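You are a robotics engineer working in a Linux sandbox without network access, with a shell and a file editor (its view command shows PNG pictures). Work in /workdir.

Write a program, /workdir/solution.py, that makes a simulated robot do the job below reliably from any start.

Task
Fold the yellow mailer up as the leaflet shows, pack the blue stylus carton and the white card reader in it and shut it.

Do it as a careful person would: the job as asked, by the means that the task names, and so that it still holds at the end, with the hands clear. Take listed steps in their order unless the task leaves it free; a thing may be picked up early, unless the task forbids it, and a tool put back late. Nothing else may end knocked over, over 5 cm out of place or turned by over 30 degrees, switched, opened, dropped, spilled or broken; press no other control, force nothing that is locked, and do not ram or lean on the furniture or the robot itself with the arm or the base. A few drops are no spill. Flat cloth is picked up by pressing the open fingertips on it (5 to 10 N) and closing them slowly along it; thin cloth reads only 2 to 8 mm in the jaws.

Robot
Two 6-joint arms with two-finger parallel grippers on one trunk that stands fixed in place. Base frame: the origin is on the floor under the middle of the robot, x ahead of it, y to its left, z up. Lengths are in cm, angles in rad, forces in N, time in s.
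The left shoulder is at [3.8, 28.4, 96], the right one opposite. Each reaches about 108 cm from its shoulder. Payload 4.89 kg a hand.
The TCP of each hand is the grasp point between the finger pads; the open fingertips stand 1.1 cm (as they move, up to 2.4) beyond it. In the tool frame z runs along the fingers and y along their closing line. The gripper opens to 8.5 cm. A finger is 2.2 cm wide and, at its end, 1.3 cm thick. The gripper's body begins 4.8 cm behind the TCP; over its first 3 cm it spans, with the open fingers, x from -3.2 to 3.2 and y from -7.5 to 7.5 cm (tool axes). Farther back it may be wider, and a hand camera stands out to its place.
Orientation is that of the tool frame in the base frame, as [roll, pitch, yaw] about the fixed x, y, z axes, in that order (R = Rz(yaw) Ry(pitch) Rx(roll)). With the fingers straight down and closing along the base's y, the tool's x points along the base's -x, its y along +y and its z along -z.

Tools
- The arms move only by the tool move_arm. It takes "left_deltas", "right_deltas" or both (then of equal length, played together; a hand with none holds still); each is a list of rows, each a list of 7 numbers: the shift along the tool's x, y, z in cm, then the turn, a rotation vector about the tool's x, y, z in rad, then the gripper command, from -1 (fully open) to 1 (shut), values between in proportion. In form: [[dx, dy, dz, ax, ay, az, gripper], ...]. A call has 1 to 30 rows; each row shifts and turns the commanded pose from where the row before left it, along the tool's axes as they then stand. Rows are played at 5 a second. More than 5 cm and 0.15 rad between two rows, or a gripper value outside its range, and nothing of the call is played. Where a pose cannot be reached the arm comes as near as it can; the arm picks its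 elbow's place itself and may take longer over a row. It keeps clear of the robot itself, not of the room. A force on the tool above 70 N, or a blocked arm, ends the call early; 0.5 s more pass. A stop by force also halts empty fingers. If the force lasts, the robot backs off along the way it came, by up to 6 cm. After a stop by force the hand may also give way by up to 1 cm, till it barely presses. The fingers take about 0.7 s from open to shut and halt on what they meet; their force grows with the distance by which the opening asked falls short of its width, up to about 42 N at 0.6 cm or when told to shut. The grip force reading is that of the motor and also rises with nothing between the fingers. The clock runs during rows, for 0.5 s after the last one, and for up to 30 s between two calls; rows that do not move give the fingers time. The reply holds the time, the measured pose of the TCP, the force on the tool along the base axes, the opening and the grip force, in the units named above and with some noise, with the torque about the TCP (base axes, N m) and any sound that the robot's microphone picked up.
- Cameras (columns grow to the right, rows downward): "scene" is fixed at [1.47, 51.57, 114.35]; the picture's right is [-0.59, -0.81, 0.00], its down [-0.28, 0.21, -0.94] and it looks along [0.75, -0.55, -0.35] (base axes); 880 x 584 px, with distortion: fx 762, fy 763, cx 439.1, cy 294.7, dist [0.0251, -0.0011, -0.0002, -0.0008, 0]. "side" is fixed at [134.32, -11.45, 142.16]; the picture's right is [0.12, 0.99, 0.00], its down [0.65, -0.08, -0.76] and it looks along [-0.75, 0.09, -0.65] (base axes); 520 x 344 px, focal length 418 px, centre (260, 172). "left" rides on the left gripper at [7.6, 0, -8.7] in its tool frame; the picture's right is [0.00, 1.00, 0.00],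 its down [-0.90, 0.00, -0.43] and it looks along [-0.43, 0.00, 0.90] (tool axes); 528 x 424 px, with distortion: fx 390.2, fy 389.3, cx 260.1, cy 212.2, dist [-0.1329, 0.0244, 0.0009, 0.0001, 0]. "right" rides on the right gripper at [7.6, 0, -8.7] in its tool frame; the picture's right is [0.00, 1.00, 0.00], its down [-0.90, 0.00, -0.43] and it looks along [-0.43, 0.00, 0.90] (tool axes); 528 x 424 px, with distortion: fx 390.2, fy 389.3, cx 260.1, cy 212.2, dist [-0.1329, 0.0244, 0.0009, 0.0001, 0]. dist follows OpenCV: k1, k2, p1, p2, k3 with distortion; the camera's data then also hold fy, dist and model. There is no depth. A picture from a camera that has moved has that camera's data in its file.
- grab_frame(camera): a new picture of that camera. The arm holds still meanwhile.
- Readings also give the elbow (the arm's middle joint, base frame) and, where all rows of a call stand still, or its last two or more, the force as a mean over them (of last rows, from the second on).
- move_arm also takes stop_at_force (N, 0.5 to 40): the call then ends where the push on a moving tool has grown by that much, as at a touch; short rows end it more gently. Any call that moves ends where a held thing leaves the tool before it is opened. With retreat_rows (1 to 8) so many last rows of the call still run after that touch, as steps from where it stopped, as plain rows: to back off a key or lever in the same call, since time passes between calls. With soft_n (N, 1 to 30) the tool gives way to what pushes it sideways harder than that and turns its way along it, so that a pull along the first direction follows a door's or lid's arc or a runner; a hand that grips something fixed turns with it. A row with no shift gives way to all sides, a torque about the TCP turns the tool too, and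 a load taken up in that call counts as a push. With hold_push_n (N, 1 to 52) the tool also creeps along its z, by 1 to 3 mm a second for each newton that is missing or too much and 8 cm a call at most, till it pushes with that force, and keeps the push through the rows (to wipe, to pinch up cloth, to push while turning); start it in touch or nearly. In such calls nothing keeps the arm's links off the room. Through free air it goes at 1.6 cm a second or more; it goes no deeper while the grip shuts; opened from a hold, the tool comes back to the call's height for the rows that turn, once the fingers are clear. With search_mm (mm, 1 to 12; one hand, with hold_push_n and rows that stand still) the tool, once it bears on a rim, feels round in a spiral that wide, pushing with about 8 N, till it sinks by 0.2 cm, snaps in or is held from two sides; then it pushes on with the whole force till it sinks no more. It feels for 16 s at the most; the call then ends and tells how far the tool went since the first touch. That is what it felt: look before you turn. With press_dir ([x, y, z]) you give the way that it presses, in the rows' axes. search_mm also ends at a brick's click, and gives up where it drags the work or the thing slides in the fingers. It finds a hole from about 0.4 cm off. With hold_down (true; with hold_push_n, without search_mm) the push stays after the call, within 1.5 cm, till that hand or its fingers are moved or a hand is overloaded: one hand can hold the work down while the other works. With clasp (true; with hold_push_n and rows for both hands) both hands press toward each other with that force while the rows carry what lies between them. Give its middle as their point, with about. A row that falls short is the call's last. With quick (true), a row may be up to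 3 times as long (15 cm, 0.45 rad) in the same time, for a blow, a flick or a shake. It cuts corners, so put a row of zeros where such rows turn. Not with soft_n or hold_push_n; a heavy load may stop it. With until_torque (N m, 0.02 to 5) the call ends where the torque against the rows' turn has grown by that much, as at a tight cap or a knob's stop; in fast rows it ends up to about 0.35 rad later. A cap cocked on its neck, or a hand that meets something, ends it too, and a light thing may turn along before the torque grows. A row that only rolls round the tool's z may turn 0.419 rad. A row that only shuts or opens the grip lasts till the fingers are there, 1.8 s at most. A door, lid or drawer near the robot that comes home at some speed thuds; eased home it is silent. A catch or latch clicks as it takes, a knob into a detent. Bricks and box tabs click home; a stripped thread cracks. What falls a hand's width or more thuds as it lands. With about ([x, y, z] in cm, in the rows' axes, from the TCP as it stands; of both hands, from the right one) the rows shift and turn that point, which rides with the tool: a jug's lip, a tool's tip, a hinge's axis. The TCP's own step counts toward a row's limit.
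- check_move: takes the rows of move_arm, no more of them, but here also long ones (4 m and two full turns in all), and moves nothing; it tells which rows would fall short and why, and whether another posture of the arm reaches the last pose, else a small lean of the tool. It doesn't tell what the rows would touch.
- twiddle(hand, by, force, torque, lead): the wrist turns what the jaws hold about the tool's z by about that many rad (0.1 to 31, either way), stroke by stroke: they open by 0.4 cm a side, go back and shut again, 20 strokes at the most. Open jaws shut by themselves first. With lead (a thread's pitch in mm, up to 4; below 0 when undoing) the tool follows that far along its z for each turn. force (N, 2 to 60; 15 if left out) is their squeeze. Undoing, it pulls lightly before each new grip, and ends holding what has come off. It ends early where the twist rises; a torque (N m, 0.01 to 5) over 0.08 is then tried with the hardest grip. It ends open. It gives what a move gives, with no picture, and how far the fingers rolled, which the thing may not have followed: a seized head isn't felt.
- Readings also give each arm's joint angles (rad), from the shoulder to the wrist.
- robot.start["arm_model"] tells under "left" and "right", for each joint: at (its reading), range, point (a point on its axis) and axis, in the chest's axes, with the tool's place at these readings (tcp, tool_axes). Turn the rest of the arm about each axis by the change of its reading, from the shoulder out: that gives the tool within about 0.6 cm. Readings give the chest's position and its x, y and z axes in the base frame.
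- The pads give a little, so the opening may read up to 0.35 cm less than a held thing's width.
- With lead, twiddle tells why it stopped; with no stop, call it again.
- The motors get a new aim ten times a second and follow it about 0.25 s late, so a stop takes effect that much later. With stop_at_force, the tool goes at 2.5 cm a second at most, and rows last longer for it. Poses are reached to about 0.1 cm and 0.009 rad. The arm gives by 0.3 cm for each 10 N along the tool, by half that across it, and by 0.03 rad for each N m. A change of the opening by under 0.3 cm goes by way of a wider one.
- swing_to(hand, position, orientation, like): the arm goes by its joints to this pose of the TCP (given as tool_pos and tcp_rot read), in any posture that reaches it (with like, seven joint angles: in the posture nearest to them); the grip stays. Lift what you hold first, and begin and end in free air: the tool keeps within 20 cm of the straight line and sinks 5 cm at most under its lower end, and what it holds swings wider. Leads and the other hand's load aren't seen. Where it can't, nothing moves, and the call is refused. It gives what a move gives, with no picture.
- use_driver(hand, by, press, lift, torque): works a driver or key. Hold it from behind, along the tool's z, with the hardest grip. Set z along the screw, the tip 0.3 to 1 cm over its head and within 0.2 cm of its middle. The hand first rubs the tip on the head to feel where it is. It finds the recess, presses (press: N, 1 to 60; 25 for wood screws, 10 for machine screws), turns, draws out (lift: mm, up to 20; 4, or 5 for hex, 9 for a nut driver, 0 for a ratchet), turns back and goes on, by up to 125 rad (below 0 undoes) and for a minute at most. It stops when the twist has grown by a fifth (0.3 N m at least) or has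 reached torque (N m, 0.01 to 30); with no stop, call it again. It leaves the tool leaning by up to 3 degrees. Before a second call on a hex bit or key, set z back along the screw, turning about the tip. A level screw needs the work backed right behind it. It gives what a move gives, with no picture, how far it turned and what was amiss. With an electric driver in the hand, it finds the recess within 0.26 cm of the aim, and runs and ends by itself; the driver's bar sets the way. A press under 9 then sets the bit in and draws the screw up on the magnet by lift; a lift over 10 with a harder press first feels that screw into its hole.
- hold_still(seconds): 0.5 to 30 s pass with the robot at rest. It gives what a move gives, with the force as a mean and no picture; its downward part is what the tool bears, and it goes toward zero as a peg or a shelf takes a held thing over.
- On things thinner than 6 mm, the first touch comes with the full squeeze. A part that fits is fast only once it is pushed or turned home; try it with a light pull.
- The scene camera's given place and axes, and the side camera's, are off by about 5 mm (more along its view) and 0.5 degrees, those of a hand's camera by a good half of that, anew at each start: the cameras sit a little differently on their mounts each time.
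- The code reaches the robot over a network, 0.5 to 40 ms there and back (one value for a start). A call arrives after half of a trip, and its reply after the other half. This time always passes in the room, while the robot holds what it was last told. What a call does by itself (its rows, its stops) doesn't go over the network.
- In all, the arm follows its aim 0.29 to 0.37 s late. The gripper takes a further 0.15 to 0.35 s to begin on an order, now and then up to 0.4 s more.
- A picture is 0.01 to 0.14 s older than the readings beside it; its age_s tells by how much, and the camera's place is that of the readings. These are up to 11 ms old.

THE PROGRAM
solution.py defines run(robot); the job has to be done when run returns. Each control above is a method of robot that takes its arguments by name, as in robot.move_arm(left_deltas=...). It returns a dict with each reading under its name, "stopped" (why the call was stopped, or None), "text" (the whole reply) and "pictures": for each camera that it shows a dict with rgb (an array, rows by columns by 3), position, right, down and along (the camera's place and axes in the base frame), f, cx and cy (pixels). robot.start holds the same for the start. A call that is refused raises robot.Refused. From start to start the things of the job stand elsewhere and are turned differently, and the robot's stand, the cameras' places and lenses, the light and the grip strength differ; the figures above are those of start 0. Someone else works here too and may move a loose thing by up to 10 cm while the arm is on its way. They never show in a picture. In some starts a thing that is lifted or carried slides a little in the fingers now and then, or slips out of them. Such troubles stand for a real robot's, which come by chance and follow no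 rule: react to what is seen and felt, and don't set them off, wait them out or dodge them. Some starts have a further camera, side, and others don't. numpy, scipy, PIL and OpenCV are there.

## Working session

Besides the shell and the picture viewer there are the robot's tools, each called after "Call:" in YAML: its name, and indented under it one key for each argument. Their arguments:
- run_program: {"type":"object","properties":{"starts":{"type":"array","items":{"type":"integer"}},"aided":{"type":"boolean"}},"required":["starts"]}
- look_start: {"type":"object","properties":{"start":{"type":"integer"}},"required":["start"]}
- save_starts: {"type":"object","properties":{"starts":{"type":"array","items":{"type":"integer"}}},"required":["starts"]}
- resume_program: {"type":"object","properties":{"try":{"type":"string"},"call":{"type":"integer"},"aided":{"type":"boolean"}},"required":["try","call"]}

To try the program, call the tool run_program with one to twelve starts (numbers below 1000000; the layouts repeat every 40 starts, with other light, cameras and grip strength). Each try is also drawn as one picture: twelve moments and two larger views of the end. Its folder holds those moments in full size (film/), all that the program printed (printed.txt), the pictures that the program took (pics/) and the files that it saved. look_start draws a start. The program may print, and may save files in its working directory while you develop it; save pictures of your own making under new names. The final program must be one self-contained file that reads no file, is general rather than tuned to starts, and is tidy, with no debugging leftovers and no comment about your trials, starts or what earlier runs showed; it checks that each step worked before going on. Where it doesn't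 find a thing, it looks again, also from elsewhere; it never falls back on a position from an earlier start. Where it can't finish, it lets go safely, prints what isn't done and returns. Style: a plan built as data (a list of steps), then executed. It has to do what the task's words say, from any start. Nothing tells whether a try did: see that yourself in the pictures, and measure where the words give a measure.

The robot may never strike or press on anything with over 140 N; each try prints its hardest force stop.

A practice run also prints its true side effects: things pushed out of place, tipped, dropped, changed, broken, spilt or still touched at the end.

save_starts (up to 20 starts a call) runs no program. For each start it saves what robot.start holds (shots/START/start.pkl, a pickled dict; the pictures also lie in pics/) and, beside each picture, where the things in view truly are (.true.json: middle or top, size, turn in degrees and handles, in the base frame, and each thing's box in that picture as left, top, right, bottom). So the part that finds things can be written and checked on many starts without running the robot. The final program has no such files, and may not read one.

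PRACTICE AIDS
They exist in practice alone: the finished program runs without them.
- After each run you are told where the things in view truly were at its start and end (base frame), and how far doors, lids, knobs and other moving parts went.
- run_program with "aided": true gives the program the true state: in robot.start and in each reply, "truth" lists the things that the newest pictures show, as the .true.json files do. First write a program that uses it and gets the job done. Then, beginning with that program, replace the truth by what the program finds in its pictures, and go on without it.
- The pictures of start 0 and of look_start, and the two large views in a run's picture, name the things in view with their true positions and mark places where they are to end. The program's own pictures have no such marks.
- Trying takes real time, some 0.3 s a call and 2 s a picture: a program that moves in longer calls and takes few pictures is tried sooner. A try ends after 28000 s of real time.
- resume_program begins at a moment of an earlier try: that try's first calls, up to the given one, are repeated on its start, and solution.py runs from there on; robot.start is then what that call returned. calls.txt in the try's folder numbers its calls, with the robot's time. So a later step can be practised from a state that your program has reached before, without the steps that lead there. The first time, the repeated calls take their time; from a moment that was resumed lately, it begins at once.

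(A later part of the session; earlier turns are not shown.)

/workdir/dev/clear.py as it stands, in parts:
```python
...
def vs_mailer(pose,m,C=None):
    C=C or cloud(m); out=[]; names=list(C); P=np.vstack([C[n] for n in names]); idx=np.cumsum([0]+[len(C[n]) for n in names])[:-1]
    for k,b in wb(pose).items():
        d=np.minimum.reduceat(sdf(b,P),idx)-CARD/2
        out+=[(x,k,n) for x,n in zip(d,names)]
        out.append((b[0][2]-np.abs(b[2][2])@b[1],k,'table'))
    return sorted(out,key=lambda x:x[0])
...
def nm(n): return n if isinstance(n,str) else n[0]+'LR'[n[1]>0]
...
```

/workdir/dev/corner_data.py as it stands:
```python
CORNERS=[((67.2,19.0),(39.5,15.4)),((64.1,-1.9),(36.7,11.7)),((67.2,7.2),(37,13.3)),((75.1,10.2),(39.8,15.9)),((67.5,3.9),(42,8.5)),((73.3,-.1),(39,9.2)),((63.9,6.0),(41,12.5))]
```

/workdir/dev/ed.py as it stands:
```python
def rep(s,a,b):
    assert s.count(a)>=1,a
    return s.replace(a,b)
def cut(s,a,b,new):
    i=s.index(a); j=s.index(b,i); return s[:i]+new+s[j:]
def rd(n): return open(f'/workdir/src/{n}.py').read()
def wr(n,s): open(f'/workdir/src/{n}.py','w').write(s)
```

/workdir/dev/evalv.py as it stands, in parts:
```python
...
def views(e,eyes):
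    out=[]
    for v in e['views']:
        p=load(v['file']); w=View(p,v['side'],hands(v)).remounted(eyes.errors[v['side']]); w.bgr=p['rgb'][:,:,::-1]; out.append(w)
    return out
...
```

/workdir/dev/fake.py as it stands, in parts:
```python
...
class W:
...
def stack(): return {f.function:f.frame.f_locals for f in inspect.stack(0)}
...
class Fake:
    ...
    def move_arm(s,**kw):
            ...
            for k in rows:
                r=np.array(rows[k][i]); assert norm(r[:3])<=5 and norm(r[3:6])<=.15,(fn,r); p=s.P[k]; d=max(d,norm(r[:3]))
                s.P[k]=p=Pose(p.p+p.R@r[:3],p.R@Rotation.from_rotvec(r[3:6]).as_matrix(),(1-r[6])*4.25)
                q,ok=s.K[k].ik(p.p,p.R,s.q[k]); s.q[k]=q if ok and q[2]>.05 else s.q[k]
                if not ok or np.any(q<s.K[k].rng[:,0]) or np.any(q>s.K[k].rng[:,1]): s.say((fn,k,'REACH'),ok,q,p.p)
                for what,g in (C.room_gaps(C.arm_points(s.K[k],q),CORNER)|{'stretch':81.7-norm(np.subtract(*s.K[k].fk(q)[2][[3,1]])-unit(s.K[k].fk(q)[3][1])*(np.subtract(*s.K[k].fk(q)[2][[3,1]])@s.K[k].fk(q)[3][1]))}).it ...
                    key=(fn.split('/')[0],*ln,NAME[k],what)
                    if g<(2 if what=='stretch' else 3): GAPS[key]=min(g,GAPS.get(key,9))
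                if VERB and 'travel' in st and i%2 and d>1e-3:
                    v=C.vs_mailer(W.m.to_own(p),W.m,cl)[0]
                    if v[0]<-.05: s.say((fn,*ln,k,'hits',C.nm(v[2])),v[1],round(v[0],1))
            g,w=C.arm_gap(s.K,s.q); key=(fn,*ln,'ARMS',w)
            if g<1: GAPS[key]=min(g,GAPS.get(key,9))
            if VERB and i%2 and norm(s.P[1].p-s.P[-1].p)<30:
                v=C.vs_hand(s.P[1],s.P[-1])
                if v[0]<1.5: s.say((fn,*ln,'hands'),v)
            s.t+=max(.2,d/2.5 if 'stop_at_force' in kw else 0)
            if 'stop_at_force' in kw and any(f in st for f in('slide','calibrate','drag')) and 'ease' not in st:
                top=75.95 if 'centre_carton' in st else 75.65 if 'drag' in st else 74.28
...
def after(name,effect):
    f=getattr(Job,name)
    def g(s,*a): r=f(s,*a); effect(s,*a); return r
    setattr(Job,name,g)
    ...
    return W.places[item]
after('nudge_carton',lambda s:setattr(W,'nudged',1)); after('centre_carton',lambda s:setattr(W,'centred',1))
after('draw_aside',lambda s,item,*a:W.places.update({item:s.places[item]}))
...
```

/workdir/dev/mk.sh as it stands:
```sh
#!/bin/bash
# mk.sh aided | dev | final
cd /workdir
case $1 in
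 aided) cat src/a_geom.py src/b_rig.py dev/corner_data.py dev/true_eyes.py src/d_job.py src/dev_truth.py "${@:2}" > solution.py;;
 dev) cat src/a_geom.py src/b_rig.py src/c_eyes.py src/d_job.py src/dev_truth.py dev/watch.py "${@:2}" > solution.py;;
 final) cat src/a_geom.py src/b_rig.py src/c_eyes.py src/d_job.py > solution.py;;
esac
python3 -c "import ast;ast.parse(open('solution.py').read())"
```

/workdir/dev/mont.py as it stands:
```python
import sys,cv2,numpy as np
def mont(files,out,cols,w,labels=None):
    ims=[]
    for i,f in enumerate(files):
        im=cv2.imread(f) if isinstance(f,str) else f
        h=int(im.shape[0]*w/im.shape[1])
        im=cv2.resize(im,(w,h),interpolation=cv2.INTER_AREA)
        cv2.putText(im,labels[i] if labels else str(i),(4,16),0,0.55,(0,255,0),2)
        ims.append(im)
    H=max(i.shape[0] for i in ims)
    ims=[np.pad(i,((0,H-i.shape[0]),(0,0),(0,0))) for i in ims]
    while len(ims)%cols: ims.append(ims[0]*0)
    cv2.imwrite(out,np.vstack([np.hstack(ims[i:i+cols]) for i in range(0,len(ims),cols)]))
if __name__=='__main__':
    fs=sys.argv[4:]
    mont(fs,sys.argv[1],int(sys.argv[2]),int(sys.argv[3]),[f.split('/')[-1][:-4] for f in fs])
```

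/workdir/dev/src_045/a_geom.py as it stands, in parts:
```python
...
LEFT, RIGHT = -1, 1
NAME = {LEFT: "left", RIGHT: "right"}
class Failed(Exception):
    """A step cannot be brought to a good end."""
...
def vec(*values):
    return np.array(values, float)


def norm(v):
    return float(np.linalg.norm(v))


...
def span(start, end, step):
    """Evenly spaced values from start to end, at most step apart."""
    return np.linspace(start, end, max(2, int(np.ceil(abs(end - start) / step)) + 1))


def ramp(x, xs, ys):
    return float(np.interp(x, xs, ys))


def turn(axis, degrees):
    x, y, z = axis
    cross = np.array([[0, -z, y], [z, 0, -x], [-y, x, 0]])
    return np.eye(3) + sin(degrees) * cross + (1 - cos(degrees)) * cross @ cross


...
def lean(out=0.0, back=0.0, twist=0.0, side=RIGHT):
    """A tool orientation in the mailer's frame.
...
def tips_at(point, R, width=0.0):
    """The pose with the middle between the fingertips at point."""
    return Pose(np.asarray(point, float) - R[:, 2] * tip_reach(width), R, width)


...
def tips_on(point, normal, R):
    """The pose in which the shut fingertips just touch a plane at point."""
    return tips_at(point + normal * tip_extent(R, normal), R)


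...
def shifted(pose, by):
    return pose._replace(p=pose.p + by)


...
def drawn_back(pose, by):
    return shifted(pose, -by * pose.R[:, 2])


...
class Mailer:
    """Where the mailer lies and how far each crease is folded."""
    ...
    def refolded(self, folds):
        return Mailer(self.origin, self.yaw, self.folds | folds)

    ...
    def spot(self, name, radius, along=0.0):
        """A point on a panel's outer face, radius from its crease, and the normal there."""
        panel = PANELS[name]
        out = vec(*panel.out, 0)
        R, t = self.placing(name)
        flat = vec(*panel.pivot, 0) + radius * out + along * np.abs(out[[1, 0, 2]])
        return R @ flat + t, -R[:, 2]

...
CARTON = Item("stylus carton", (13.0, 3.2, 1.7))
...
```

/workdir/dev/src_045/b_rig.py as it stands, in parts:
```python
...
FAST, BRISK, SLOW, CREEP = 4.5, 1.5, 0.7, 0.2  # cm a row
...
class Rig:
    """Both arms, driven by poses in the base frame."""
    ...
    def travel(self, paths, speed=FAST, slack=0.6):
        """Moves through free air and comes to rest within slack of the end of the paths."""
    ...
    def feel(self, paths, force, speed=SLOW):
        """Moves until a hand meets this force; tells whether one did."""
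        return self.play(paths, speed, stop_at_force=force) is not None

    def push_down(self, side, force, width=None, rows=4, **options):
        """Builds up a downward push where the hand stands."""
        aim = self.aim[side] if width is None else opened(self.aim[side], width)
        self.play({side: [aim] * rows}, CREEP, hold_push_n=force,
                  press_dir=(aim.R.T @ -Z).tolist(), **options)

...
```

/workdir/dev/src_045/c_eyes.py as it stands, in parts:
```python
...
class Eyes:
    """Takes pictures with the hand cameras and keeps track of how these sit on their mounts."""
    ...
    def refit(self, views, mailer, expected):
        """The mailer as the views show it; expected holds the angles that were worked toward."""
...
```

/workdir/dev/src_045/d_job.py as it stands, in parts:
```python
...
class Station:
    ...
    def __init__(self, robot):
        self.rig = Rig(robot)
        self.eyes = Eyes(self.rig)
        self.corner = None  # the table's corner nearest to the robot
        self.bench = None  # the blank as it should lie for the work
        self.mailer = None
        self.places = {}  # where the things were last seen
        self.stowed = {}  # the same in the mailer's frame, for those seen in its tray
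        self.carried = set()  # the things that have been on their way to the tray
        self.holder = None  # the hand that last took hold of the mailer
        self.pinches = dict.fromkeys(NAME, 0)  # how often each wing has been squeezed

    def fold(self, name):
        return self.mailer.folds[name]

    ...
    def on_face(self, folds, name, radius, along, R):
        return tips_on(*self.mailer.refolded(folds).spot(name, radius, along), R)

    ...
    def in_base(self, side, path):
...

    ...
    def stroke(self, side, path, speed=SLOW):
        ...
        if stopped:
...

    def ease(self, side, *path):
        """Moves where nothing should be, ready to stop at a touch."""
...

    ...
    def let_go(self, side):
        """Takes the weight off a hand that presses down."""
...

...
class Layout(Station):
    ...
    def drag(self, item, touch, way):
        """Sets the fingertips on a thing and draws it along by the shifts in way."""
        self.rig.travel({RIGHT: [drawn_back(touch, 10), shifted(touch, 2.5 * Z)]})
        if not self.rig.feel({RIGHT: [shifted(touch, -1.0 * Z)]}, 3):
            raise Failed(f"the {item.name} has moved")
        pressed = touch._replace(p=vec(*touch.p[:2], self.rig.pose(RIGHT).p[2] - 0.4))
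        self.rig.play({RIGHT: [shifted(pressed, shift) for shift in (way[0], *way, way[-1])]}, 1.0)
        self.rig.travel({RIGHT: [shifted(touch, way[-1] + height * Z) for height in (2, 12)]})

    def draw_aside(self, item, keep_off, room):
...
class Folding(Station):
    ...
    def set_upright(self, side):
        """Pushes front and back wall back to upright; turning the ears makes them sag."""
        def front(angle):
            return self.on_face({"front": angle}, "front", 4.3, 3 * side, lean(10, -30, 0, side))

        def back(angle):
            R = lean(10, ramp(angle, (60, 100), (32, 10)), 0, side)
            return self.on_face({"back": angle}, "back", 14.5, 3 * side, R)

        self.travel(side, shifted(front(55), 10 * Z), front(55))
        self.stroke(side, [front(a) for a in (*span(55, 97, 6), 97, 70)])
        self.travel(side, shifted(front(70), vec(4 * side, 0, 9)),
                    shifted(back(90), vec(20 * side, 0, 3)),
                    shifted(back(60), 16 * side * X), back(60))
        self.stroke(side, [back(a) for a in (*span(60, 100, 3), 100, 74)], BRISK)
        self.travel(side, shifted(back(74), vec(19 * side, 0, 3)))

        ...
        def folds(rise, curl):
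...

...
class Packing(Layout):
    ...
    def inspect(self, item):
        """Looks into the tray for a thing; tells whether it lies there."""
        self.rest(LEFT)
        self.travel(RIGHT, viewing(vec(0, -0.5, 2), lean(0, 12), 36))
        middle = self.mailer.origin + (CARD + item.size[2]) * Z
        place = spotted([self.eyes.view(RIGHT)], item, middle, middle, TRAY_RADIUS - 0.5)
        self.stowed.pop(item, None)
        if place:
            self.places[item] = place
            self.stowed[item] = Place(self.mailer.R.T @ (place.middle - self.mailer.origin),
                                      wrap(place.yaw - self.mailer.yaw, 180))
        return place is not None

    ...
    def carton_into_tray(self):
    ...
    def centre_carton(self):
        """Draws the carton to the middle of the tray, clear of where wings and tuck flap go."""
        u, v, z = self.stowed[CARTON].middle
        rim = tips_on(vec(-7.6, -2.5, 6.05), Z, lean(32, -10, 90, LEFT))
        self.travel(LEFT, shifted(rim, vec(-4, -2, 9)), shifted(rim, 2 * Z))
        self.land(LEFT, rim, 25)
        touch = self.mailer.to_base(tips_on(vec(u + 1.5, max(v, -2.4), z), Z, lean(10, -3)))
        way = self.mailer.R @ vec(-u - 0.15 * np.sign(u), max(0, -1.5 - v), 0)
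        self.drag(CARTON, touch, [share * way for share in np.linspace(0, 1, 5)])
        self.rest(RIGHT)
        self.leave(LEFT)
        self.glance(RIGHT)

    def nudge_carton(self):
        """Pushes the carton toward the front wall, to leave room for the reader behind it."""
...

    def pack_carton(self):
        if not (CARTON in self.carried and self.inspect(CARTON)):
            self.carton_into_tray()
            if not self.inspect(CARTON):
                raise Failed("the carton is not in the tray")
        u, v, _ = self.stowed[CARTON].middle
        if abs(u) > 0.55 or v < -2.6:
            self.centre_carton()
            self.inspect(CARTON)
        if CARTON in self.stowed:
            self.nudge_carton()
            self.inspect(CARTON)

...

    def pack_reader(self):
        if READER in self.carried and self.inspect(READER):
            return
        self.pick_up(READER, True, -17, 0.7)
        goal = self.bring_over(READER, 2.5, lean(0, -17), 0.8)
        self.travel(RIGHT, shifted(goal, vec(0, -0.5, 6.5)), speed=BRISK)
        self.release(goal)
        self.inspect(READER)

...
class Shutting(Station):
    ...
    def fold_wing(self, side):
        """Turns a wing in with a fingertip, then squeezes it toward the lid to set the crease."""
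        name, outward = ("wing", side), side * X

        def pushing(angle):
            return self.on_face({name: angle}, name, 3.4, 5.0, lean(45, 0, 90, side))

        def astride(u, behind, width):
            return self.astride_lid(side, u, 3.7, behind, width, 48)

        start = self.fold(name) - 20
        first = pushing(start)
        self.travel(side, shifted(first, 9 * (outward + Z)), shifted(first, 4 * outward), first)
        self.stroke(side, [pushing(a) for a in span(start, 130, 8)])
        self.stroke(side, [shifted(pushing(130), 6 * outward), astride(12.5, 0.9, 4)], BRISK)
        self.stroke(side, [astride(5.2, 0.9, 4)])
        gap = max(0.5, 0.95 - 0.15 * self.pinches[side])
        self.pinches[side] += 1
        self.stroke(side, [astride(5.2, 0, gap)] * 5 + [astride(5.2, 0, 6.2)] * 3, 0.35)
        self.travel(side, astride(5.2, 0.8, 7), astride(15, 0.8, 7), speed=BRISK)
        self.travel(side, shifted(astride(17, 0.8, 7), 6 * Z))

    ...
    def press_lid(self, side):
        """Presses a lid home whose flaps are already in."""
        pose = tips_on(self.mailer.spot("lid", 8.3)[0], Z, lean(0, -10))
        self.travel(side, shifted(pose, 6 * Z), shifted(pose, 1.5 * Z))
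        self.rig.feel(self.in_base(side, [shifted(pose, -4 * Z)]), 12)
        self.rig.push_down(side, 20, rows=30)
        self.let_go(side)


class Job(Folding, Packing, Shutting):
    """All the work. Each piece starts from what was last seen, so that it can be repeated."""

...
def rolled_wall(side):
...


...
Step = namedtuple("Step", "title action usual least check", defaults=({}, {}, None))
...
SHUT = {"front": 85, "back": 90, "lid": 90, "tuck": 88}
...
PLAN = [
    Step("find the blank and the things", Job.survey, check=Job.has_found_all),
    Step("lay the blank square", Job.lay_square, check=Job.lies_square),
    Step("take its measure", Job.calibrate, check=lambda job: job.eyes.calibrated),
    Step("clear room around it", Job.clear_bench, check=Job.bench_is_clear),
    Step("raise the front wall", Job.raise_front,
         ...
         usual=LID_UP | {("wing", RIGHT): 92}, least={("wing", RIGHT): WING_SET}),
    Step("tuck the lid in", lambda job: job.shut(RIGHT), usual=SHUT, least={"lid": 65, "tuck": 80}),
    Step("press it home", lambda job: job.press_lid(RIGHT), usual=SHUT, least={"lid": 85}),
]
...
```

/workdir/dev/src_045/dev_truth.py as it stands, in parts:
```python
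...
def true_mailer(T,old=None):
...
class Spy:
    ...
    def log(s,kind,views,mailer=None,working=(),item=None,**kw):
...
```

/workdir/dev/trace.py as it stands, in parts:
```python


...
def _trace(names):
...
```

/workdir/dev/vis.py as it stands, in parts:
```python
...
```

View /tmp/m.png

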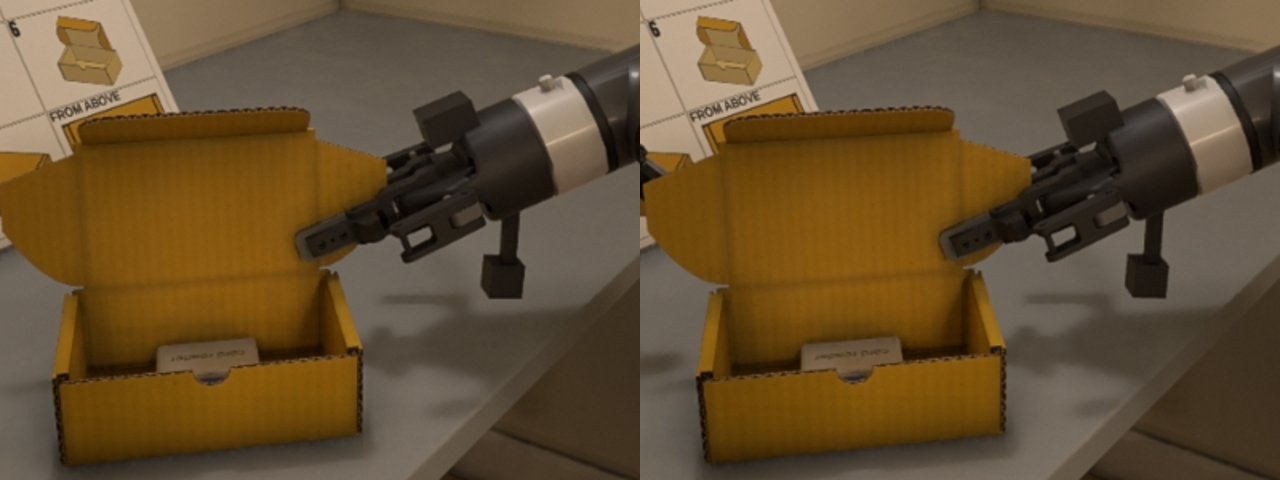

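```bash
cd /workdir && cat > /tmp/w.py <<'E'
import sys; sys.path[:0]=['/workdir/src','/workdir/dev']
import clear as C
for f in('a_geom.py','b_rig.py','d_job.py'): exec(open('/workdir/src/'+f).read())
m=Mailer((0,0,0),0,{'front':84,'back':85,'lid':0,'tuck':72}|rolled_wall(1)|rolled_wall(-1))
side=-1; name=('wing',side)
def pushing(a,out=45,r=3.4,along=5.0,back=0): 
    b=back*ramp(a,(0,60),(1,0))
    return tips_on(*m.refolded({name:a}).spot(name,r,along),lean(out,b,90,side))
for kw in({},dict(along=6,r=3.7),dict(along=5.8,r=3.7,out=52),dict(along=5.6,r=3.7,out=50,back=12),dict(along=5.6,r=3.6,out=48,back=20)):
  print(kw); o=[]
  for a in (-30,-20,-10,0,10,20,40,60,90,110,130):
    mm=m.refolded({name:max(0,a)}); v=C.vs_mailer(pushing(a,**kw),mm)
    k=[x for x in v if not x[1].startswith('pad') or x[2]!=name][0]
    o.append(f'{a}:{k[0]:.1f}{k[1][:2]}/{C.nm(k[2])}')
  print('  ',*o)
E
OMP_NUM_THREADS=1 python3 /tmp/w.py
```

```text
{}
   -30:-0.0kn/wingL -20:0.4kn/wingL -10:0.6li/wingL 0:0.7li/wingL 10:0.9li/wingL 20:1.1li/wingL 40:1.5li/wingL 60:1.9li/wingL 90:2.1li/wingL 110:1.8li/wingL 130:0.8kn/wingL
{'along': 6, 'r': 3.7}
   -30:0.9kn/wingL -20:1.3kn/wingL -10:1.4li/wingL 0:1.6li/wingL 10:1.8li/wingL 20:2.0li/wingL 40:2.4li/wingL 60:2.7pa/lid 90:2.5pa/lid 110:1.6li/tuck 130:0.5li/tuck
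{'along': 5.8, 'r': 3.7, 'out': 52}
   -30:0.7kn/wingL -20:1.2kn/wingL -10:1.4li/wingL 0:1.6li/wingL 10:1.8li/wingL 20:2.0li/wingL 40:2.4li/wingL 60:2.8li/wingL 90:2.5pa/lid 110:2.1li/tuck 130:1.0li/tuck
{'along': 5.6, 'r': 3.7, 'out': 50, 'back': 12}
   -30:1.4kn/wingL -20:1.6kn/wingL -10:1.8li/wingL 0:1.7li/wingL 10:1.8li/wingL 20:2.0li/wingL 40:2.3li/wingL 60:2.6li/wingL 90:2.5pa/lid 110:2.0li/tuck 130:1.0kn/lid
{'along': 5.6, 'r': 3.6, 'out': 48, 'back': 20}
   -30:1.9kn/wingL -20:2.0kn/wingL -10:2.1kn/wingL 0:1.8li/wingL 10:1.9li/wingL 20:2.0li/wingL 40:2.2li/wingL 60:2.5li/wingL 90:2.4pa/lid 110:1.9li/tuck 130:0.9kn/lid
```

```bash
cd /workdir && cat dev/ed.py dev/evalr.py dev/data.py; ls -d runs/04[0-6]*; ls runs/*/log.pkl | tail -25 | tr '\n' ' '
```

```text
def rep(s,a,b):
    assert s.count(a)>=1,a
    return s.replace(a,b)
def cut(s,a,b,new):
    i=s.index(a); j=s.index(b,i); return s[:i]+new+s[j:]
def rd(n): return open(f'/workdir/src/{n}.py').read()
def wr(n,s): open(f'/workdir/src/{n}.py','w').write(s)
"""evalr.py RUN[,RUN] [from to] : replay logged refits; print those that differ from the truth"""
from evalv import *
lo,hi=(int(sys.argv[2]),int(sys.argv[3])) if len(sys.argv)>3 else (0,9999)
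for run in sys.argv[1].split(','):
    L=log(run); eyes=Eyes(None); print(run); ims=[]; lb=[]
    for e in L:
        if e['kind']!='refit' or not lo<=e['n']<=hi or not any(e['errors'][1]): continue
        eyes.errors=e['errors']; eyes.calibrated=True; vs=views(e,eyes); t0=time.time(); b=Mailer(*e['before'])
        m=eyes.refit(vs,b,e['expected']); dt=time.time()-t0
        if 'yellow mailer' not in e['T']: t=m
        else: t=true_mailer(e['T'])
        if m is None: print(e['n'],'LOST'); continue
        d=diff(m,t,5); a=agreement(vs,m)
        if len(d.split())>1 or a<.87 or hi<9999 or norm(m.origin[:2]-t.origin[:2])>.3: print(e['n'],len(vs),f'a{a:.2f} {dt:.0f}s',d)
        if hi<9999: ims+=[draw(v,m) for v in vs]; lb+=[str(e['n'])]*len(vs)
    if ims: mont(ims[:8],'/tmp/m.png',min(4,len(ims)),400,lb)
import sys,pickle,glob,os,json; sys.path[:0]=['/workdir/src','/workdir/dev']
from a_geom import *
from vis import load
from mont import mont
np.set_printoptions(precision=2,suppress=True,linewidth=190)
TN={'front wall':'front','back wall':'back','lid':'lid','tuck flap':'tuck'}
for _s in NAME:
    for _a,_b in(('front ear',)*2,('back ear',)*2,('outer wall','outer'),('wall top','top'),('inner wall','inner'),('lid wing','wing')): TN[NAME[_s]+' '+_a]=(_b,_s)
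def nm(n): return n if isinstance(n,str) else ''.join(w[0] if ' ' in n[0] else w for w in n[0].split())+'LR'[n[1]>0]
def true_mailer(T,old=None):
    t=T['yellow mailer']
    return Mailer([*t['centre'][:2],74.0],t['yaw'],(old.folds if old else {})|{v:T[k]['now'] for k,v in TN.items() if k in T})
def log(run):
    L=pickle.load(open(f'/workdir/runs/{run}/log.pkl','rb'))
    fs=sorted(f for f in glob.glob(f'/workdir/runs/{run}/pics/*.png') if f.endswith(('left.png','right.png')) and '/000_' not in f)
    vs=sorted({v['n']:v for e in L for v in e['views']}.items())
    by={n:f for (n,v),f in zip(vs,fs)}
    for e in L:
        for v in e['views']:
            v['file']=by[v['n']]; assert v['file'].endswith(NAME[v['side']]+'.png')
    return L
def pic(run,v): return v['file']
def hands(v): return {s:Pose(np.array(h[:3]),np.array(h[3:12]).reshape(3,3),h[12]) for s,h in zip(NAME,v['hands'])}
runs/040_start43
runs/040_start44
runs/041_start43
runs/041_start44
runs/041_start45
runs/042_start44
runs/042_start45
runs/042_start46
runs/043_start48
runs/043_start53
runs/044_start47
runs/044_start49
runs/044_start50
runs/045_start51
runs/045_start52
runs/045_start54
runs/045_start55
runs/045_start56
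runs/045_start57
runs/046_start52
runs/035_start3/log.pkl runs/035_start34/log.pkl runs/035_start38/log.pkl runs/035_start7/log.pkl runs/036_start7/log.pkl runs/037_start7/log.pkl runs/038_start41/log.pkl runs/038_start42/log.pkl runs/038_start43/log.pkl runs/039_start43/log.pkl runs/040_start43/log.pkl runs/040_start44/log.pkl runs/041_start43/log.pkl runs/041_start44/log.pkl runs/041_start45/log.pkl runs/042_start44/log.pkl runs/042_start45/log.pkl runs/042_start46/log.pkl runs/043_start48/log.pkl runs/043_start53/log.pkl runs/046_start52/log.pkl 
```

```bash
cd /workdir && sed -n 1,30p dev/evalv.py; cat > /tmp/l.py <<'E'
import sys; sys.path[:0]=['/workdir/dev']
from evalv import *
def show(tag,m,t=None): print(tag,*(f"{k} {m.folds[k]:.1f}"+(f"/{t.folds[k]:.1f}" if t else '') for k in('front','back','lid','tuck')),'sum',round(m.folds['back']+m.folds['lid'],1),'edge z',m.spot('lid',9.97)[0][2].round(2))
for run in '046_start52 043_start48 043_start53 042_start44 042_start45 042_start46 041_start43 038_start41 038_start42'.split():
    L=log(run); e=[e for e in L if e['kind']=='refit'][-1]; eyes=Eyes(None); eyes.errors=e['errors']; eyes.calibrated=True
    vs=views(e,eyes); b=Mailer(*e['before']); m=eyes.refit(vs,b,e['expected']); show(run,m,true_mailer(e['T']))
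    if run=='046_start52':
        for fs in(('408_left','409_right'),('427_left','428_right')):
            for v,f in zip(e['views'],fs): v['file']=f'/workdir/runs/045_start52/pics/{f}.png'
            b=eyes.refit(views(e,eyes),b,e['expected']); show(fs[0],b)
E
OMP_NUM_THREADS=1 python3 /tmp/l.py
```

```text
import sys,time; sys.path.insert(0,'/workdir/dev')
from data import *
exec(open('/workdir/src/c_eyes.py').read())
EXP={'front':85,'back':84,'lid':0,'tuck':15}
def expect(working,m,t,last,n):
    w=set(working); 
    if not w: return {}
    if n==1:
        ch=[k for k in CREASES if abs(t.folds[k]-last.folds[k])>3]
        if 'back' in ch: return {'back':58,'tuck':15,'front':m.folds['front']} if 'lid' in w else {'back':86,'front':86}
        return {k:28 for k in ch}
    ex={n:m.folds[n] for n in w}
    if ('front ear',LEFT) in w and ('front ear',RIGHT) in w: ex|={'front':86,('front ear',LEFT):-30,('front ear',RIGHT):-30}
    elif 'back' in w and 'lid' in w: ex|={'back':84,'tuck':15,'front':m.folds['front'],('back ear',LEFT):-10,('back ear',RIGHT):-10}
    else:
        for n in w:
            if n in('front','back'): continue
            ex[n]={'tuck':88 if 'lid' in w else 68,'lid':90}.get(n,{'outer':90,'top':85,'inner':95,'wing':90}.get(n[0],80))
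            if n[0]=='outer': ex|={('front ear',n[1]):90,('back ear',n[1]):90}
        if 'lid' in w: ex|={'back':90,'front':85}
    return ex
def draw(v,m,S=1.6,crop=330):
    im=v.bgr; mid=v.project(m.origin+m.R@vec(0,3,4)).astype(int); x0,y0=np.clip(mid-crop//2,0,(528-crop,424-crop))
    im=cv2.resize(np.clip(im[y0:y0+crop,x0:x0+crop]*(1.4-.5*(v.free[y0:y0+crop,x0:x0+crop,None]<.5)),0,255).astype(np.uint8),None,fx=S,fy=S,interpolation=cv2.INTER_CUBIC)
    e=Edges(Shape(m),v)
    for q,s in zip((e.pixels-(x0,y0)+.5)*S-.5,e.support()): cv2.circle(im,tuple(np.round(q).astype(int)),1,(255,255,0) if s>.5 else (0,0,255),-1)
    return im
def views(e,eyes):
    out=[]
    for v in e['views']:
046_start52 front 88.1/83.6 back 92.3/91.3 lid 92.2/91.3 tuck 86.4/88.1 sum 184.5 edge z 5.29
408_left front 83.8 back 93.0 lid 44.7 tuck 62.5 sum 137.7 edge z 12.75
427_left front 83.0 back 86.7 lid 86.5 tuck 91.4 sum 173.2 edge z 7.25
043_start48 front 83.8/83.8 back 91.7/91.3 lid 92.6/91.3 tuck 84.7/88.0 sum 184.3 edge z 5.32
043_start53 front 87.7/83.2 back 92.6/91.3 lid 92.0/91.3 tuck 90.1/88.0 sum 184.6 edge z 5.27Traceback (most recent call last):
  File "/tmp/l.py", line 5, in <module>
    L=log(run); e=[e for e in L if e['kind']=='refit'][-1]; eyes=Eyes(None); eyes.errors=e['errors']; eyes.calibrated=True
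  File "/workdir/dev/data.py", line 20, in log
    v['file']=by[v['n']]; assert v['file'].endswith(NAME[v['side']]+'.png')
              ~~^^^^^^^^
KeyError: 2
```

```bash
cd /workdir && cat > /tmp/e.py <<'E'
import sys; sys.path.insert(0,'/workdir/dev')
from ed import *
s=rd('d_job')
s=rep(s,'''        self.carried = set()  # the things that have been on their way to the tray
''','''        self.carried = set()  # the things that have been on their way to the tray
        self.jolted = False  # whether the lid has been worked on since the last look into the tray
''')
s=rep(s,'''        self.stowed.pop(item, None)
        if place:''','''        self.stowed.pop(item, None)
        self.jolted = False
        if place:''')
s=rep(s,"lean(10, -3)))","lean(10, -11)))")
s=cut(s,"    def pack_carton(self):","    def pack_reader(self):",'''    def carton_room(self):
        """How far the carton in the tray keeps from where the wings and the tuck flap come down."""
        (u, v, _), yaw = self.stowed[CARTON]
        across, deep, _ = np.abs(turn(Z, yaw)) @ CARTON.size / 2
        return min(7.55 - abs(u) - across, 4.7 + v - deep)

    def settle_carton(self):
        if not self.inspect(CARTON):
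            raise Failed("the carton is not in the tray")
        if self.carton_room() < 0.45:
            self.centre_carton()
            self.inspect(CARTON)

    def carton_lies_clear(self):
        return CARTON in self.stowed and not self.jolted and self.carton_room() > 0.25

    def pack_carton(self):
        if not (CARTON in self.carried and self.inspect(CARTON)):
            self.carton_into_tray()
        self.settle_carton()
        if CARTON in self.stowed:
            self.nudge_carton()
            self.inspect(CARTON)

    def carton_is_packed(self):
        return self.carton_lies_clear() and self.stowed[CARTON].middle[1] < -1

''')
s=rep(s,'''            return self.on_face({name: angle}, name, 3.4, 5.0, lean(45, 0, 90, side))
''','''            R = lean(50, ramp(angle, (0, 60), (15, 0)), 90, side)
            return self.on_face({name: angle}, name, 3.7, 5.7, R)
''')
s=rep(s,'''        start = self.fold(name) - 20
        first = pushing(start)
        self.travel(side, shifted(first, 9 * (outward + Z)), shifted(first, 4 * outward), first)
        self.stroke(side, [pushing(a) for a in span(start, 130, 8)])
''','''        start, self.jolted = self.fold(name) - 30, True
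        first = pushing(start)
        self.travel(side, shifted(first, 9 * (outward + Z)), shifted(first, 4 * outward))
        if self.rig.feel(self.in_base(side, map(pushing, span(start, 130, 8))), 14):
            raise Failed("the wing has caught on the finger")
''')
s=rep(s,'''        self.rig.push_down(side, 20, rows=30)
        self.let_go(side)
''','''        self.rig.push_down(side, 20, rows=30)
        self.let_go(side)

    def is_shut(self):
        return self.fold("back") + self.fold("lid") > 179
''')
s=rep(s,'''    Step("tuck the lid in",''','''    Step("see that the carton is clear of the flaps", Job.settle_carton,
         check=Job.carton_lies_clear),
    Step("tuck the lid in",''')
s=rep(s,'usual=SHUT, least={"lid": 85}),','usual=SHUT, check=Job.is_shut),')
wr('d_job',s)
s=open('/workdir/dev/fake.py').read()
s=s.replace("after('nudge_carton',","def _w(s,side):\n    W.__dict__.get('again') or (setattr(W,'again',1),delattr(W,'nudged'),delattr(W,'centred'))\nafter('fold_last_wing',_w)\nafter('nudge_carton',")
open('/workdir/dev/fake.py','w').write(s)
E
python3 /tmp/e.py; awk 'length>100' src/[abcd]_*.py; export OMP_NUM_THREADS=1; python3 dev/fake.py 8 46.2 15.8 v 2>&1 | tail -22;  python3 dev/fake.py 13 42.75 19.6 | tail -2;  python3 dev/fake.py 7 35.5 11.7 | tail -2
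```

```text
      overfold/stroke 427 hands (np.float64(1.3773615995521007), 'body0', 'cam')
raise the front wall t=134 calls=52 pics=27
      swing_back_up 471 -1 hits lid pad- -0.2
raise the back wall t=238 calls=89 pics=32
turn the right ears in t=283 calls=106 pics=35
turn the left ears in t=328 calls=123 pics=38
roll the left wall over its ears t=413 calls=153 pics=43
roll the right wall over its ears t=479 calls=178 pics=47
      release 704 1 hits lid outer- -0.5
      release 704 1 hits tuck outer- -0.5
pack the stylus carton t=572 calls=223 pics=59
pack the card reader t=601 calls=235 pics=64
      fold_wing 834 -1 hits wingL link+ -0.5
fold the tuck flap and the left wing t=650 calls=253 pics=67
      fold_wing 834 1 hits wingR link- -0.5
fold the right wing t=686 calls=268 pics=70
      drag 351 1 hits tuck box -0.2
      drag 356 1 hits tuck box -0.7
see that the carton is clear of the flaps t=714 calls=283 pics=75
tuck the lid in t=751 calls=297 pics=78
The mailer is folded, packed and shut.
GAPS pry 413 left stretch 1.3; raise_back 499 left stretch 1.9; overfold 426 left stretch 1.9; set_upright 549 left stretch 1.6; set_upright 552 left stretch 1.6
The mailer is folded, packed and shut.
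GAPS calibrate 292 right stretch 1.5; pry/stroke 417 ARMS w2/w2 0.8; pry/stroke 417 ARMS w2/w3 0.4; drag 351 right books 2.0; drag 352 right books 2.0; drag 355 right books 2.0
The mailer is folded, packed and shut.
GAPS 
```

```bash
cd /workdir && cat > /tmp/e.py <<'E'
import sys; sys.path.insert(0,'/workdir/dev')
from ed import *
s=rd('d_job')
s=rep(s,"lean(10, -11)))","lean(10, -15)))")
s=rep(s,'''        self.rig.travel({RIGHT: [shifted(touch, way[-1] + height * Z) for height in (2, 12)]})
''','''        lifted = shifted(touch, way[-1] + 2 * Z)
        self.rig.travel({RIGHT: [lifted, drawn_back(lifted, 10)]})
''')
wr('d_job',s)
E
python3 /tmp/e.py; diff dev/src_045/d_job.py src/d_job.py | grep -c '^[<>]'; awk 'length>100' src/[abcd]_*.py; export OMP_NUM_THREADS=1; python3 dev/fake.py 8 46.2 15.8 v 2>&1 | tail -16
```

```text
52
turn the right ears in t=283 calls=106 pics=35
turn the left ears in t=328 calls=123 pics=38
roll the left wall over its ears t=413 calls=153 pics=43
roll the right wall over its ears t=479 calls=178 pics=47
      release 705 1 hits lid outer- -0.5
      release 705 1 hits tuck outer- -0.5
pack the stylus carton t=572 calls=223 pics=59
pack the card reader t=601 calls=235 pics=64
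      fold_wing 835 -1 hits wingL link+ -0.5
fold the tuck flap and the left wing t=651 calls=253 pics=67
      fold_wing 835 1 hits wingR link- -0.5
fold the right wing t=686 calls=268 pics=70
see that the carton is clear of the flaps t=714 calls=283 pics=75
tuck the lid in t=751 calls=297 pics=78
The mailer is folded, packed and shut.
GAPS pry 414 left stretch 1.3; raise_back 500 left stretch 1.9; overfold 427 left stretch 1.9; set_upright 550 left stretch 1.6; set_upright 553 left stretch 1.6
```

```bash
cd /workdir && sed -e "s/if v\[0\]<-.05: s.say((fn,\*ln,k,'hits',C.nm(v\[2\])),v\[1\],round(v\[0\],1))/if v[0]<.75: key=('\\\\n',fn,*ln,k,C.nm(v[2]),v[1]); GAPS[key]=min(v[0],GAPS.get(key,9))/" -e "s/if VERB and 'travel' in st and i%2 and d>1e-3/if VERB and ('travel' in st or 'ease' in st) and d>1e-3/" dev/fake.py > dev/fake2.py; OMP_NUM_THREADS=1 python3 dev/fake2.py 7 35.5 11.7 v | sed -n '/GAPS/,$p'
```

```text
GAPS 
 slide 273 1 base pad+ 0.6; 
 slide 273 -1 lid pad+ 0.6; 
 slide 273 1 front pad+ 0.6; 
 pry 415 1 table pad+ -0.0; 
 raise_front 446 1 table pad+ 0.3; 
 land/ease 126 1 front outer+ -0.2; 
 pry 415 -1 table pad+ -0.0; 
 swing_back_up 472 -1 lid pad- -0.2; 
 turn_ear 525 -1 front earL link+ 0.5; 
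 turn_ear 525 -1 table pad+ 0.6; 
 set_upright 554 -1 lid pad- -0.4; 
 roll 585 -1 table pad+ 0.4; 
 lock 612 -1 back earL pad+ 0.6; 
 roll 585 1 table pad- 0.4; 
 lock 612 1 back earR pad- 0.6; 
 bring_over 693 1 wingR outer- 0.5; 
 bring_over 693 1 tuck outer- -0.0; 
 carton_into_tray 717 1 tuck outer- -0.5; 
 release 705 1 lid outer- -0.7; 
 release 705 1 tuck outer- -0.6; 
 land/ease 126 -1 topL pad- 0.7; 
 nudge_carton/ease 740 1 lid box 0.7; 
 nudge_carton/ease 740 1 base pad- 0.4; 
 nudge_carton 742 1 base pad- 0.4; 
 pick_up 683 1 table pad- 0.7; 
 bring_over 693 1 wingR outer+ 0.5; 
 fold_tuck_and_wing 844 1 wingR palm0 -0.0; 
 fold_wing 835 -1 wingL link+ -0.8; 
 steady 798 -1 wingL pad+ 0.6; 
 land/ease 126 -1 wingL pad+ 0.6; 
 fold_wing 835 1 wingR link- -0.8; 
 drag 351 1 tuck box 0.7
```

```bash
cd /workdir && cat > /tmp/e.py <<'E'
import sys; sys.path.insert(0,'/workdir/dev')
from ed import *
s=rd('d_job')
s=rep(s,'''        self.travel(side, shifted(front(55), 10 * Z), front(55))
''','''        start = min(60, self.fold("back") - 11)
        self.travel(side, shifted(front(55), 10 * Z), front(55))
''')
s=rep(s,'''                    shifted(back(60), 16 * side * X), back(60))
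        self.stroke(side, [back(a) for a in (*span(60, 100, 3), 100, 74)], BRISK)''','''                    shifted(back(start), 16 * side * X), back(start))
        self.stroke(side, [back(a) for a in (*span(start, 100, 3), 100, 74)], BRISK)''')
wr('d_job',s)
E
python3 /tmp/e.py
cat > dev/force.py <<'E'


# ---- DEV: report forces after free moves
def _forces():
    import inspect
    plain=Rig.travel
    def travel(s,paths,*a,**k):
        plain(s,paths,*a,**k)
        for side in paths:
            f=vec(*s.reading[NAME[side]+'_ft_force'])
            if norm(f)>3.5: print('   FREE-MOVE FORCE',s.robot.n,[(x.function,x.lineno) for x in inspect.stack(0)[1:4] if x.function!='travel'][:1],NAME[side],f.round())
    Rig.travel=travel
_forces()
E
cat > dev/x2.py <<'E'
_trace(['fold_wing','shut','centre_carton'])
def _nudge(self):
    def pushing(v, height): return tips_at((0, v + 1.05, height), lean(0, -17), 5)
    behind = min(3, self.stowed[CARTON].middle[1] + 2.6)
    self.travel(RIGHT, pushing(-1, 12), pushing(behind, 6), speed=BRISK)
    self.ease(RIGHT, pushing(behind, 1))
    self.stroke(RIGHT, [pushing(-1.1, 1)] * 2, 0.4)
    self.travel(RIGHT, pushing(1, 1), pushing(-1, 12), speed=BRISK)
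Job.nudge_carton=_nudge
PLAN[10]=PLAN[10]._replace(check=lambda job: CARTON in job.stowed)
E
dev/mk.sh dev dev/trace.py dev/force.py dev/x2.py
```

```text
(no output)
```

Call:
run_program:
  starts: [54]
  aided: true

```text
start 54: the program ran to its end; ended at 900 s after 328 calls; force stops 0; side effects: none; picture: runs/047_start54/film.png
truly, at the start (base frame, cm): yellow mailer middle [72.5, -3.7, 74.1], turned -47.0 degrees; blue stylus carton middle [102.8, -3.6, 74.8], turned -25.0 degrees; yellow mailer inside top [72.8, -3.5, 74.3], turned -47.0 degrees; white card reader middle [94.9, -10.9, 74.8], turned 53.0 degrees; yellow mailer right front ear middle [73.9, -17.0, 74.1], turned to -0.0 degrees (shut 90.0, open 0.0); yellow mailer left inner wall middle [60.2, 9.6, 74.1], turned to -0.0 degrees (shut 90.0, open 0.0); yellow mailer right inner wall middle [84.8, -17.1, 74.1], turned to -0.0 degrees (shut 90.0, open 0.0); yellow mailer left wall top middle [62.3, 7.3, 74.1], turned to -0.0 degrees (shut 90.0, open 0.0); magnifying glass middle [70.0, -60.1, 82.9], turned -131.0 degrees; yellow mailer right wall top middle [82.6, -14.8, 74.1], turned to -0.0 degrees (shut 90.0, open 0.0); yellow mailer left back ear middle [71.0, 9.5, 74.1], turned to 0.0 degrees (shut 90.0, open 0.0); yellow mailer right outer wall middle [80.4, -12.4, 74.1], turned to -0.0 degrees (shut 90.0, open 0.0); yellow mailer left outer wall middle [64.5, 4.9, 74.1], turned to -0.0 degrees (shut 90.0, open 0.0); yellow mailer left lid wing middle [77.6, 14.3, 74.1], turned to 0.0 degrees (shut 90.0, open 0.0); yellow mailer front wall middle [66.6, -9.2, 74.1], turned to 0.0 degrees (shut 90.0, open 0.0); paperback middle [93.1, -63.3, 90.9], turned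 -135.0 degrees
truly, at the end (base frame, cm): yellow mailer middle [62.1, 8.9, 74.1], turned -80.0 degrees; blue stylus carton middle [59.8, 8.6, 75.1], turned 95.0 degrees; yellow mailer inside top [62.5, 8.9, 74.3], turned -80.0 degrees; white card reader middle [63.7, 8.6, 75.1], turned 94.0 degrees; yellow mailer tuck flap middle [67.1, 9.7, 91.4], turned to 58.1 degrees (shut 90.0, open 0.0); yellow mailer left lid wing middle [66.8, 19.6, 84.9], turned to -0.4 degrees (shut 90.0, open 0.0); yellow mailer right lid wing middle [69.9, 0.2, 84.9], turned to 4.2 degrees (shut 90.0, open 0.0); yellow mailer right wall top middle [63.5, 0.5, 80.0], turned to 89.5 degrees (shut 90.0, open 0.0); yellow mailer left wall top middle [60.7, 17.3, 80.0], turned to 87.4 degrees (shut 90.0, open 0.0); yellow mailer lid middle [68.4, 9.9, 84.9], turned to -1.4 degrees (shut 90.0, open 0.0); yellow mailer right front ear middle [60.4, -0.1, 77.1], turned to 89.4 degrees (shut 90.0, open 0.0); yellow mailer right inner wall middle [63.5, 0.8, 77.1], turned to 89.8 degrees (shut 90.0, open 0.0); yellow mailer right outer wall middle [63.6, 0.1, 77.1], turned to 89.4 degrees (shut 90.0, open 0.0); yellow mailer left front ear middle [57.6, 16.7, 77.1], turned to 89.4 degrees (shut 90.0, open 0.0); yellow mailer front wall middle [56.7, 8.0, 77.0], turned to 83.9 degrees (shut 90.0, open 0.0); yellow mailer left outer wall middle [60.7, 17.6, 77.1], turned to 89.4 degrees (shut 90.0, open 0.0)
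truly, parts that move: yellow mailer right front ear turns from 90 (shut) to 0 (open) degrees: -0 at the start, -68 to 151.7 on the way, 89.4 at the end; yellow mailer left inner wall turns from 90 (shut) to 0 (open) degrees: -0 at the start, -0 to 137 on the way, 91.8 at the end; yellow mailer right inner wall turns from 90 (shut) to 0 (open) degrees: -0 at the start, -0 to 137.6 on the way, 89.8 at the end; yellow mailer left wall top turns from 90 (shut) to 0 (open) degrees: -0 at the start, -0 to 89.9 on the way, 87.4 at the end; yellow mailer right wall top turns from 90 (shut) to 0 (open) degrees: -0 at the start, -0.4 to 90.9 on the way, 89.5 at the end; yellow mailer left back ear turns from 90 (shut) to 0 (open) degrees: 0 at the start, -23.5 to 159.5 on the way, 89.4 at the end; yellow mailer right outer wall turns from 90 (shut) to 0 (open) degrees: -0 at the start, -3.9 to 90.5 on the way, 89.4 at the end; yellow mailer left outer wall turns from 90 (shut) to 0 (open) degrees: -0 at the start, -0 to 90.5 on the way, 89.4 at the end
    stylus [102.8  -3.6  75.7] -25.0
    card r [ 94.9 -10.9  75.6] 53.0
#8 t13   @ 72.5 -3.7 74.1 -47.0 0
corner [42.56 12.22]
#15 t33   @ 63.9 7.4 74.2 -46.0 0
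#22 t50   @ 62.1 11.5 74.2 -88.0 0
#57 t120  front=31 @ 62.6 11.4 74.1 -88.0 0
#72 t156  front=87 feL=-33 feR=-33
#83 t190  tuck=32
#99 t231  back=59 tuck=16
#116 t281  front=86 back=84 beL=-10 beR=-10 @ 62.2 11.3 74.2 -87.0 0
#136 t337  front=78 back=73 feR=82 beR=80
#156 t393  front=75 back=69 feL=80 beL=83
#168 t427  front=88 back=85 @ 62.6 11.3 74.1 -87.0 0
#174 t443  innerL=30
   ! 183 heard: click
#193 t494  front=84 feL=89 beL=89 outerL=89 topL=89 innerL=91
#204 t526  innerR=29 @ 62.9 11.4 74.1 -88.0 0
   ! 213 heard: click
#224 t579  feR=89 beR=89 outerR=89 topR=90 innerR=90 @ 63.0 11.1 74.1 -87.0 0
   eye#224 2 a0.90 d(-0.00,0.13,-0.02,-0.4) feR84/89 beR84/89
    stylus [ 83.2 -17.5  75.7] -24.0
    offset 0.25 true [0.24 0.04 2.09] 1
    stylus [62.3 10.9 76. ] 92.0 own [ 0.16 -0.71  2.  ]
    stylus [59.9 10.8 76. ] 90.0 own [ 0.14 -3.11  2.  ]
    card r [ 88.9 -15.   75.6] 53.0
    card r [65.6 11.1 75.9] 92.0 own [0.14 2.6  1.9 ]
#288 t732   l F[-3.  1.  1.] STOP tuck=58 wingL=7 wingR=16 @ 61.4 8.8 74.4 -71.0 1
fold the tuck flap and the left wing: the wing has caught on the finger
#293 t741  wingL=0 wingR=2 @ 62.9 10.5 74.1 -85.0 0
#297 t753  wingR=0
#299 t763   l F[-1.  1. -0.] STOP wingL=4 wingR=16 @ 61.1 8.1 74.4 -68.0 2
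fold the tuck flap and the left wing: the wing has caught on the finger
#304 t772  wingL=-0 wingR=3 @ 62.6 10.0 74.1 -83.0 0
#308 t784  lid=-2 wingR=1
#310 t794   l F[-2.  2.  0.] STOP wingL=5 wingR=16 @ 60.9 7.6 74.4 -67.0 2
fold the tuck flap and the left wing: the wing has caught on the finger
#315 t804  wingL=1 wingR=4 @ 62.3 9.4 74.1 -81.0 0
#319 t815  wingR=0
#321 t825   l F[-2.  1. -0.] STOP wingL=8 wingR=16 @ 60.7 6.9 74.4 -65.0 2
fold the tuck flap and the left wing: the wing has caught on the finger
#326 t835  wingL=-0 wingR=4 @ 62.1 8.9 74.1 -80.0 0
Stopped. Not done: fold the tuck flap and the left wing; fold the right wing; see that the carton is clear of the flaps; tuck the lid in; press it home.
#328 t900 after 60 s
```

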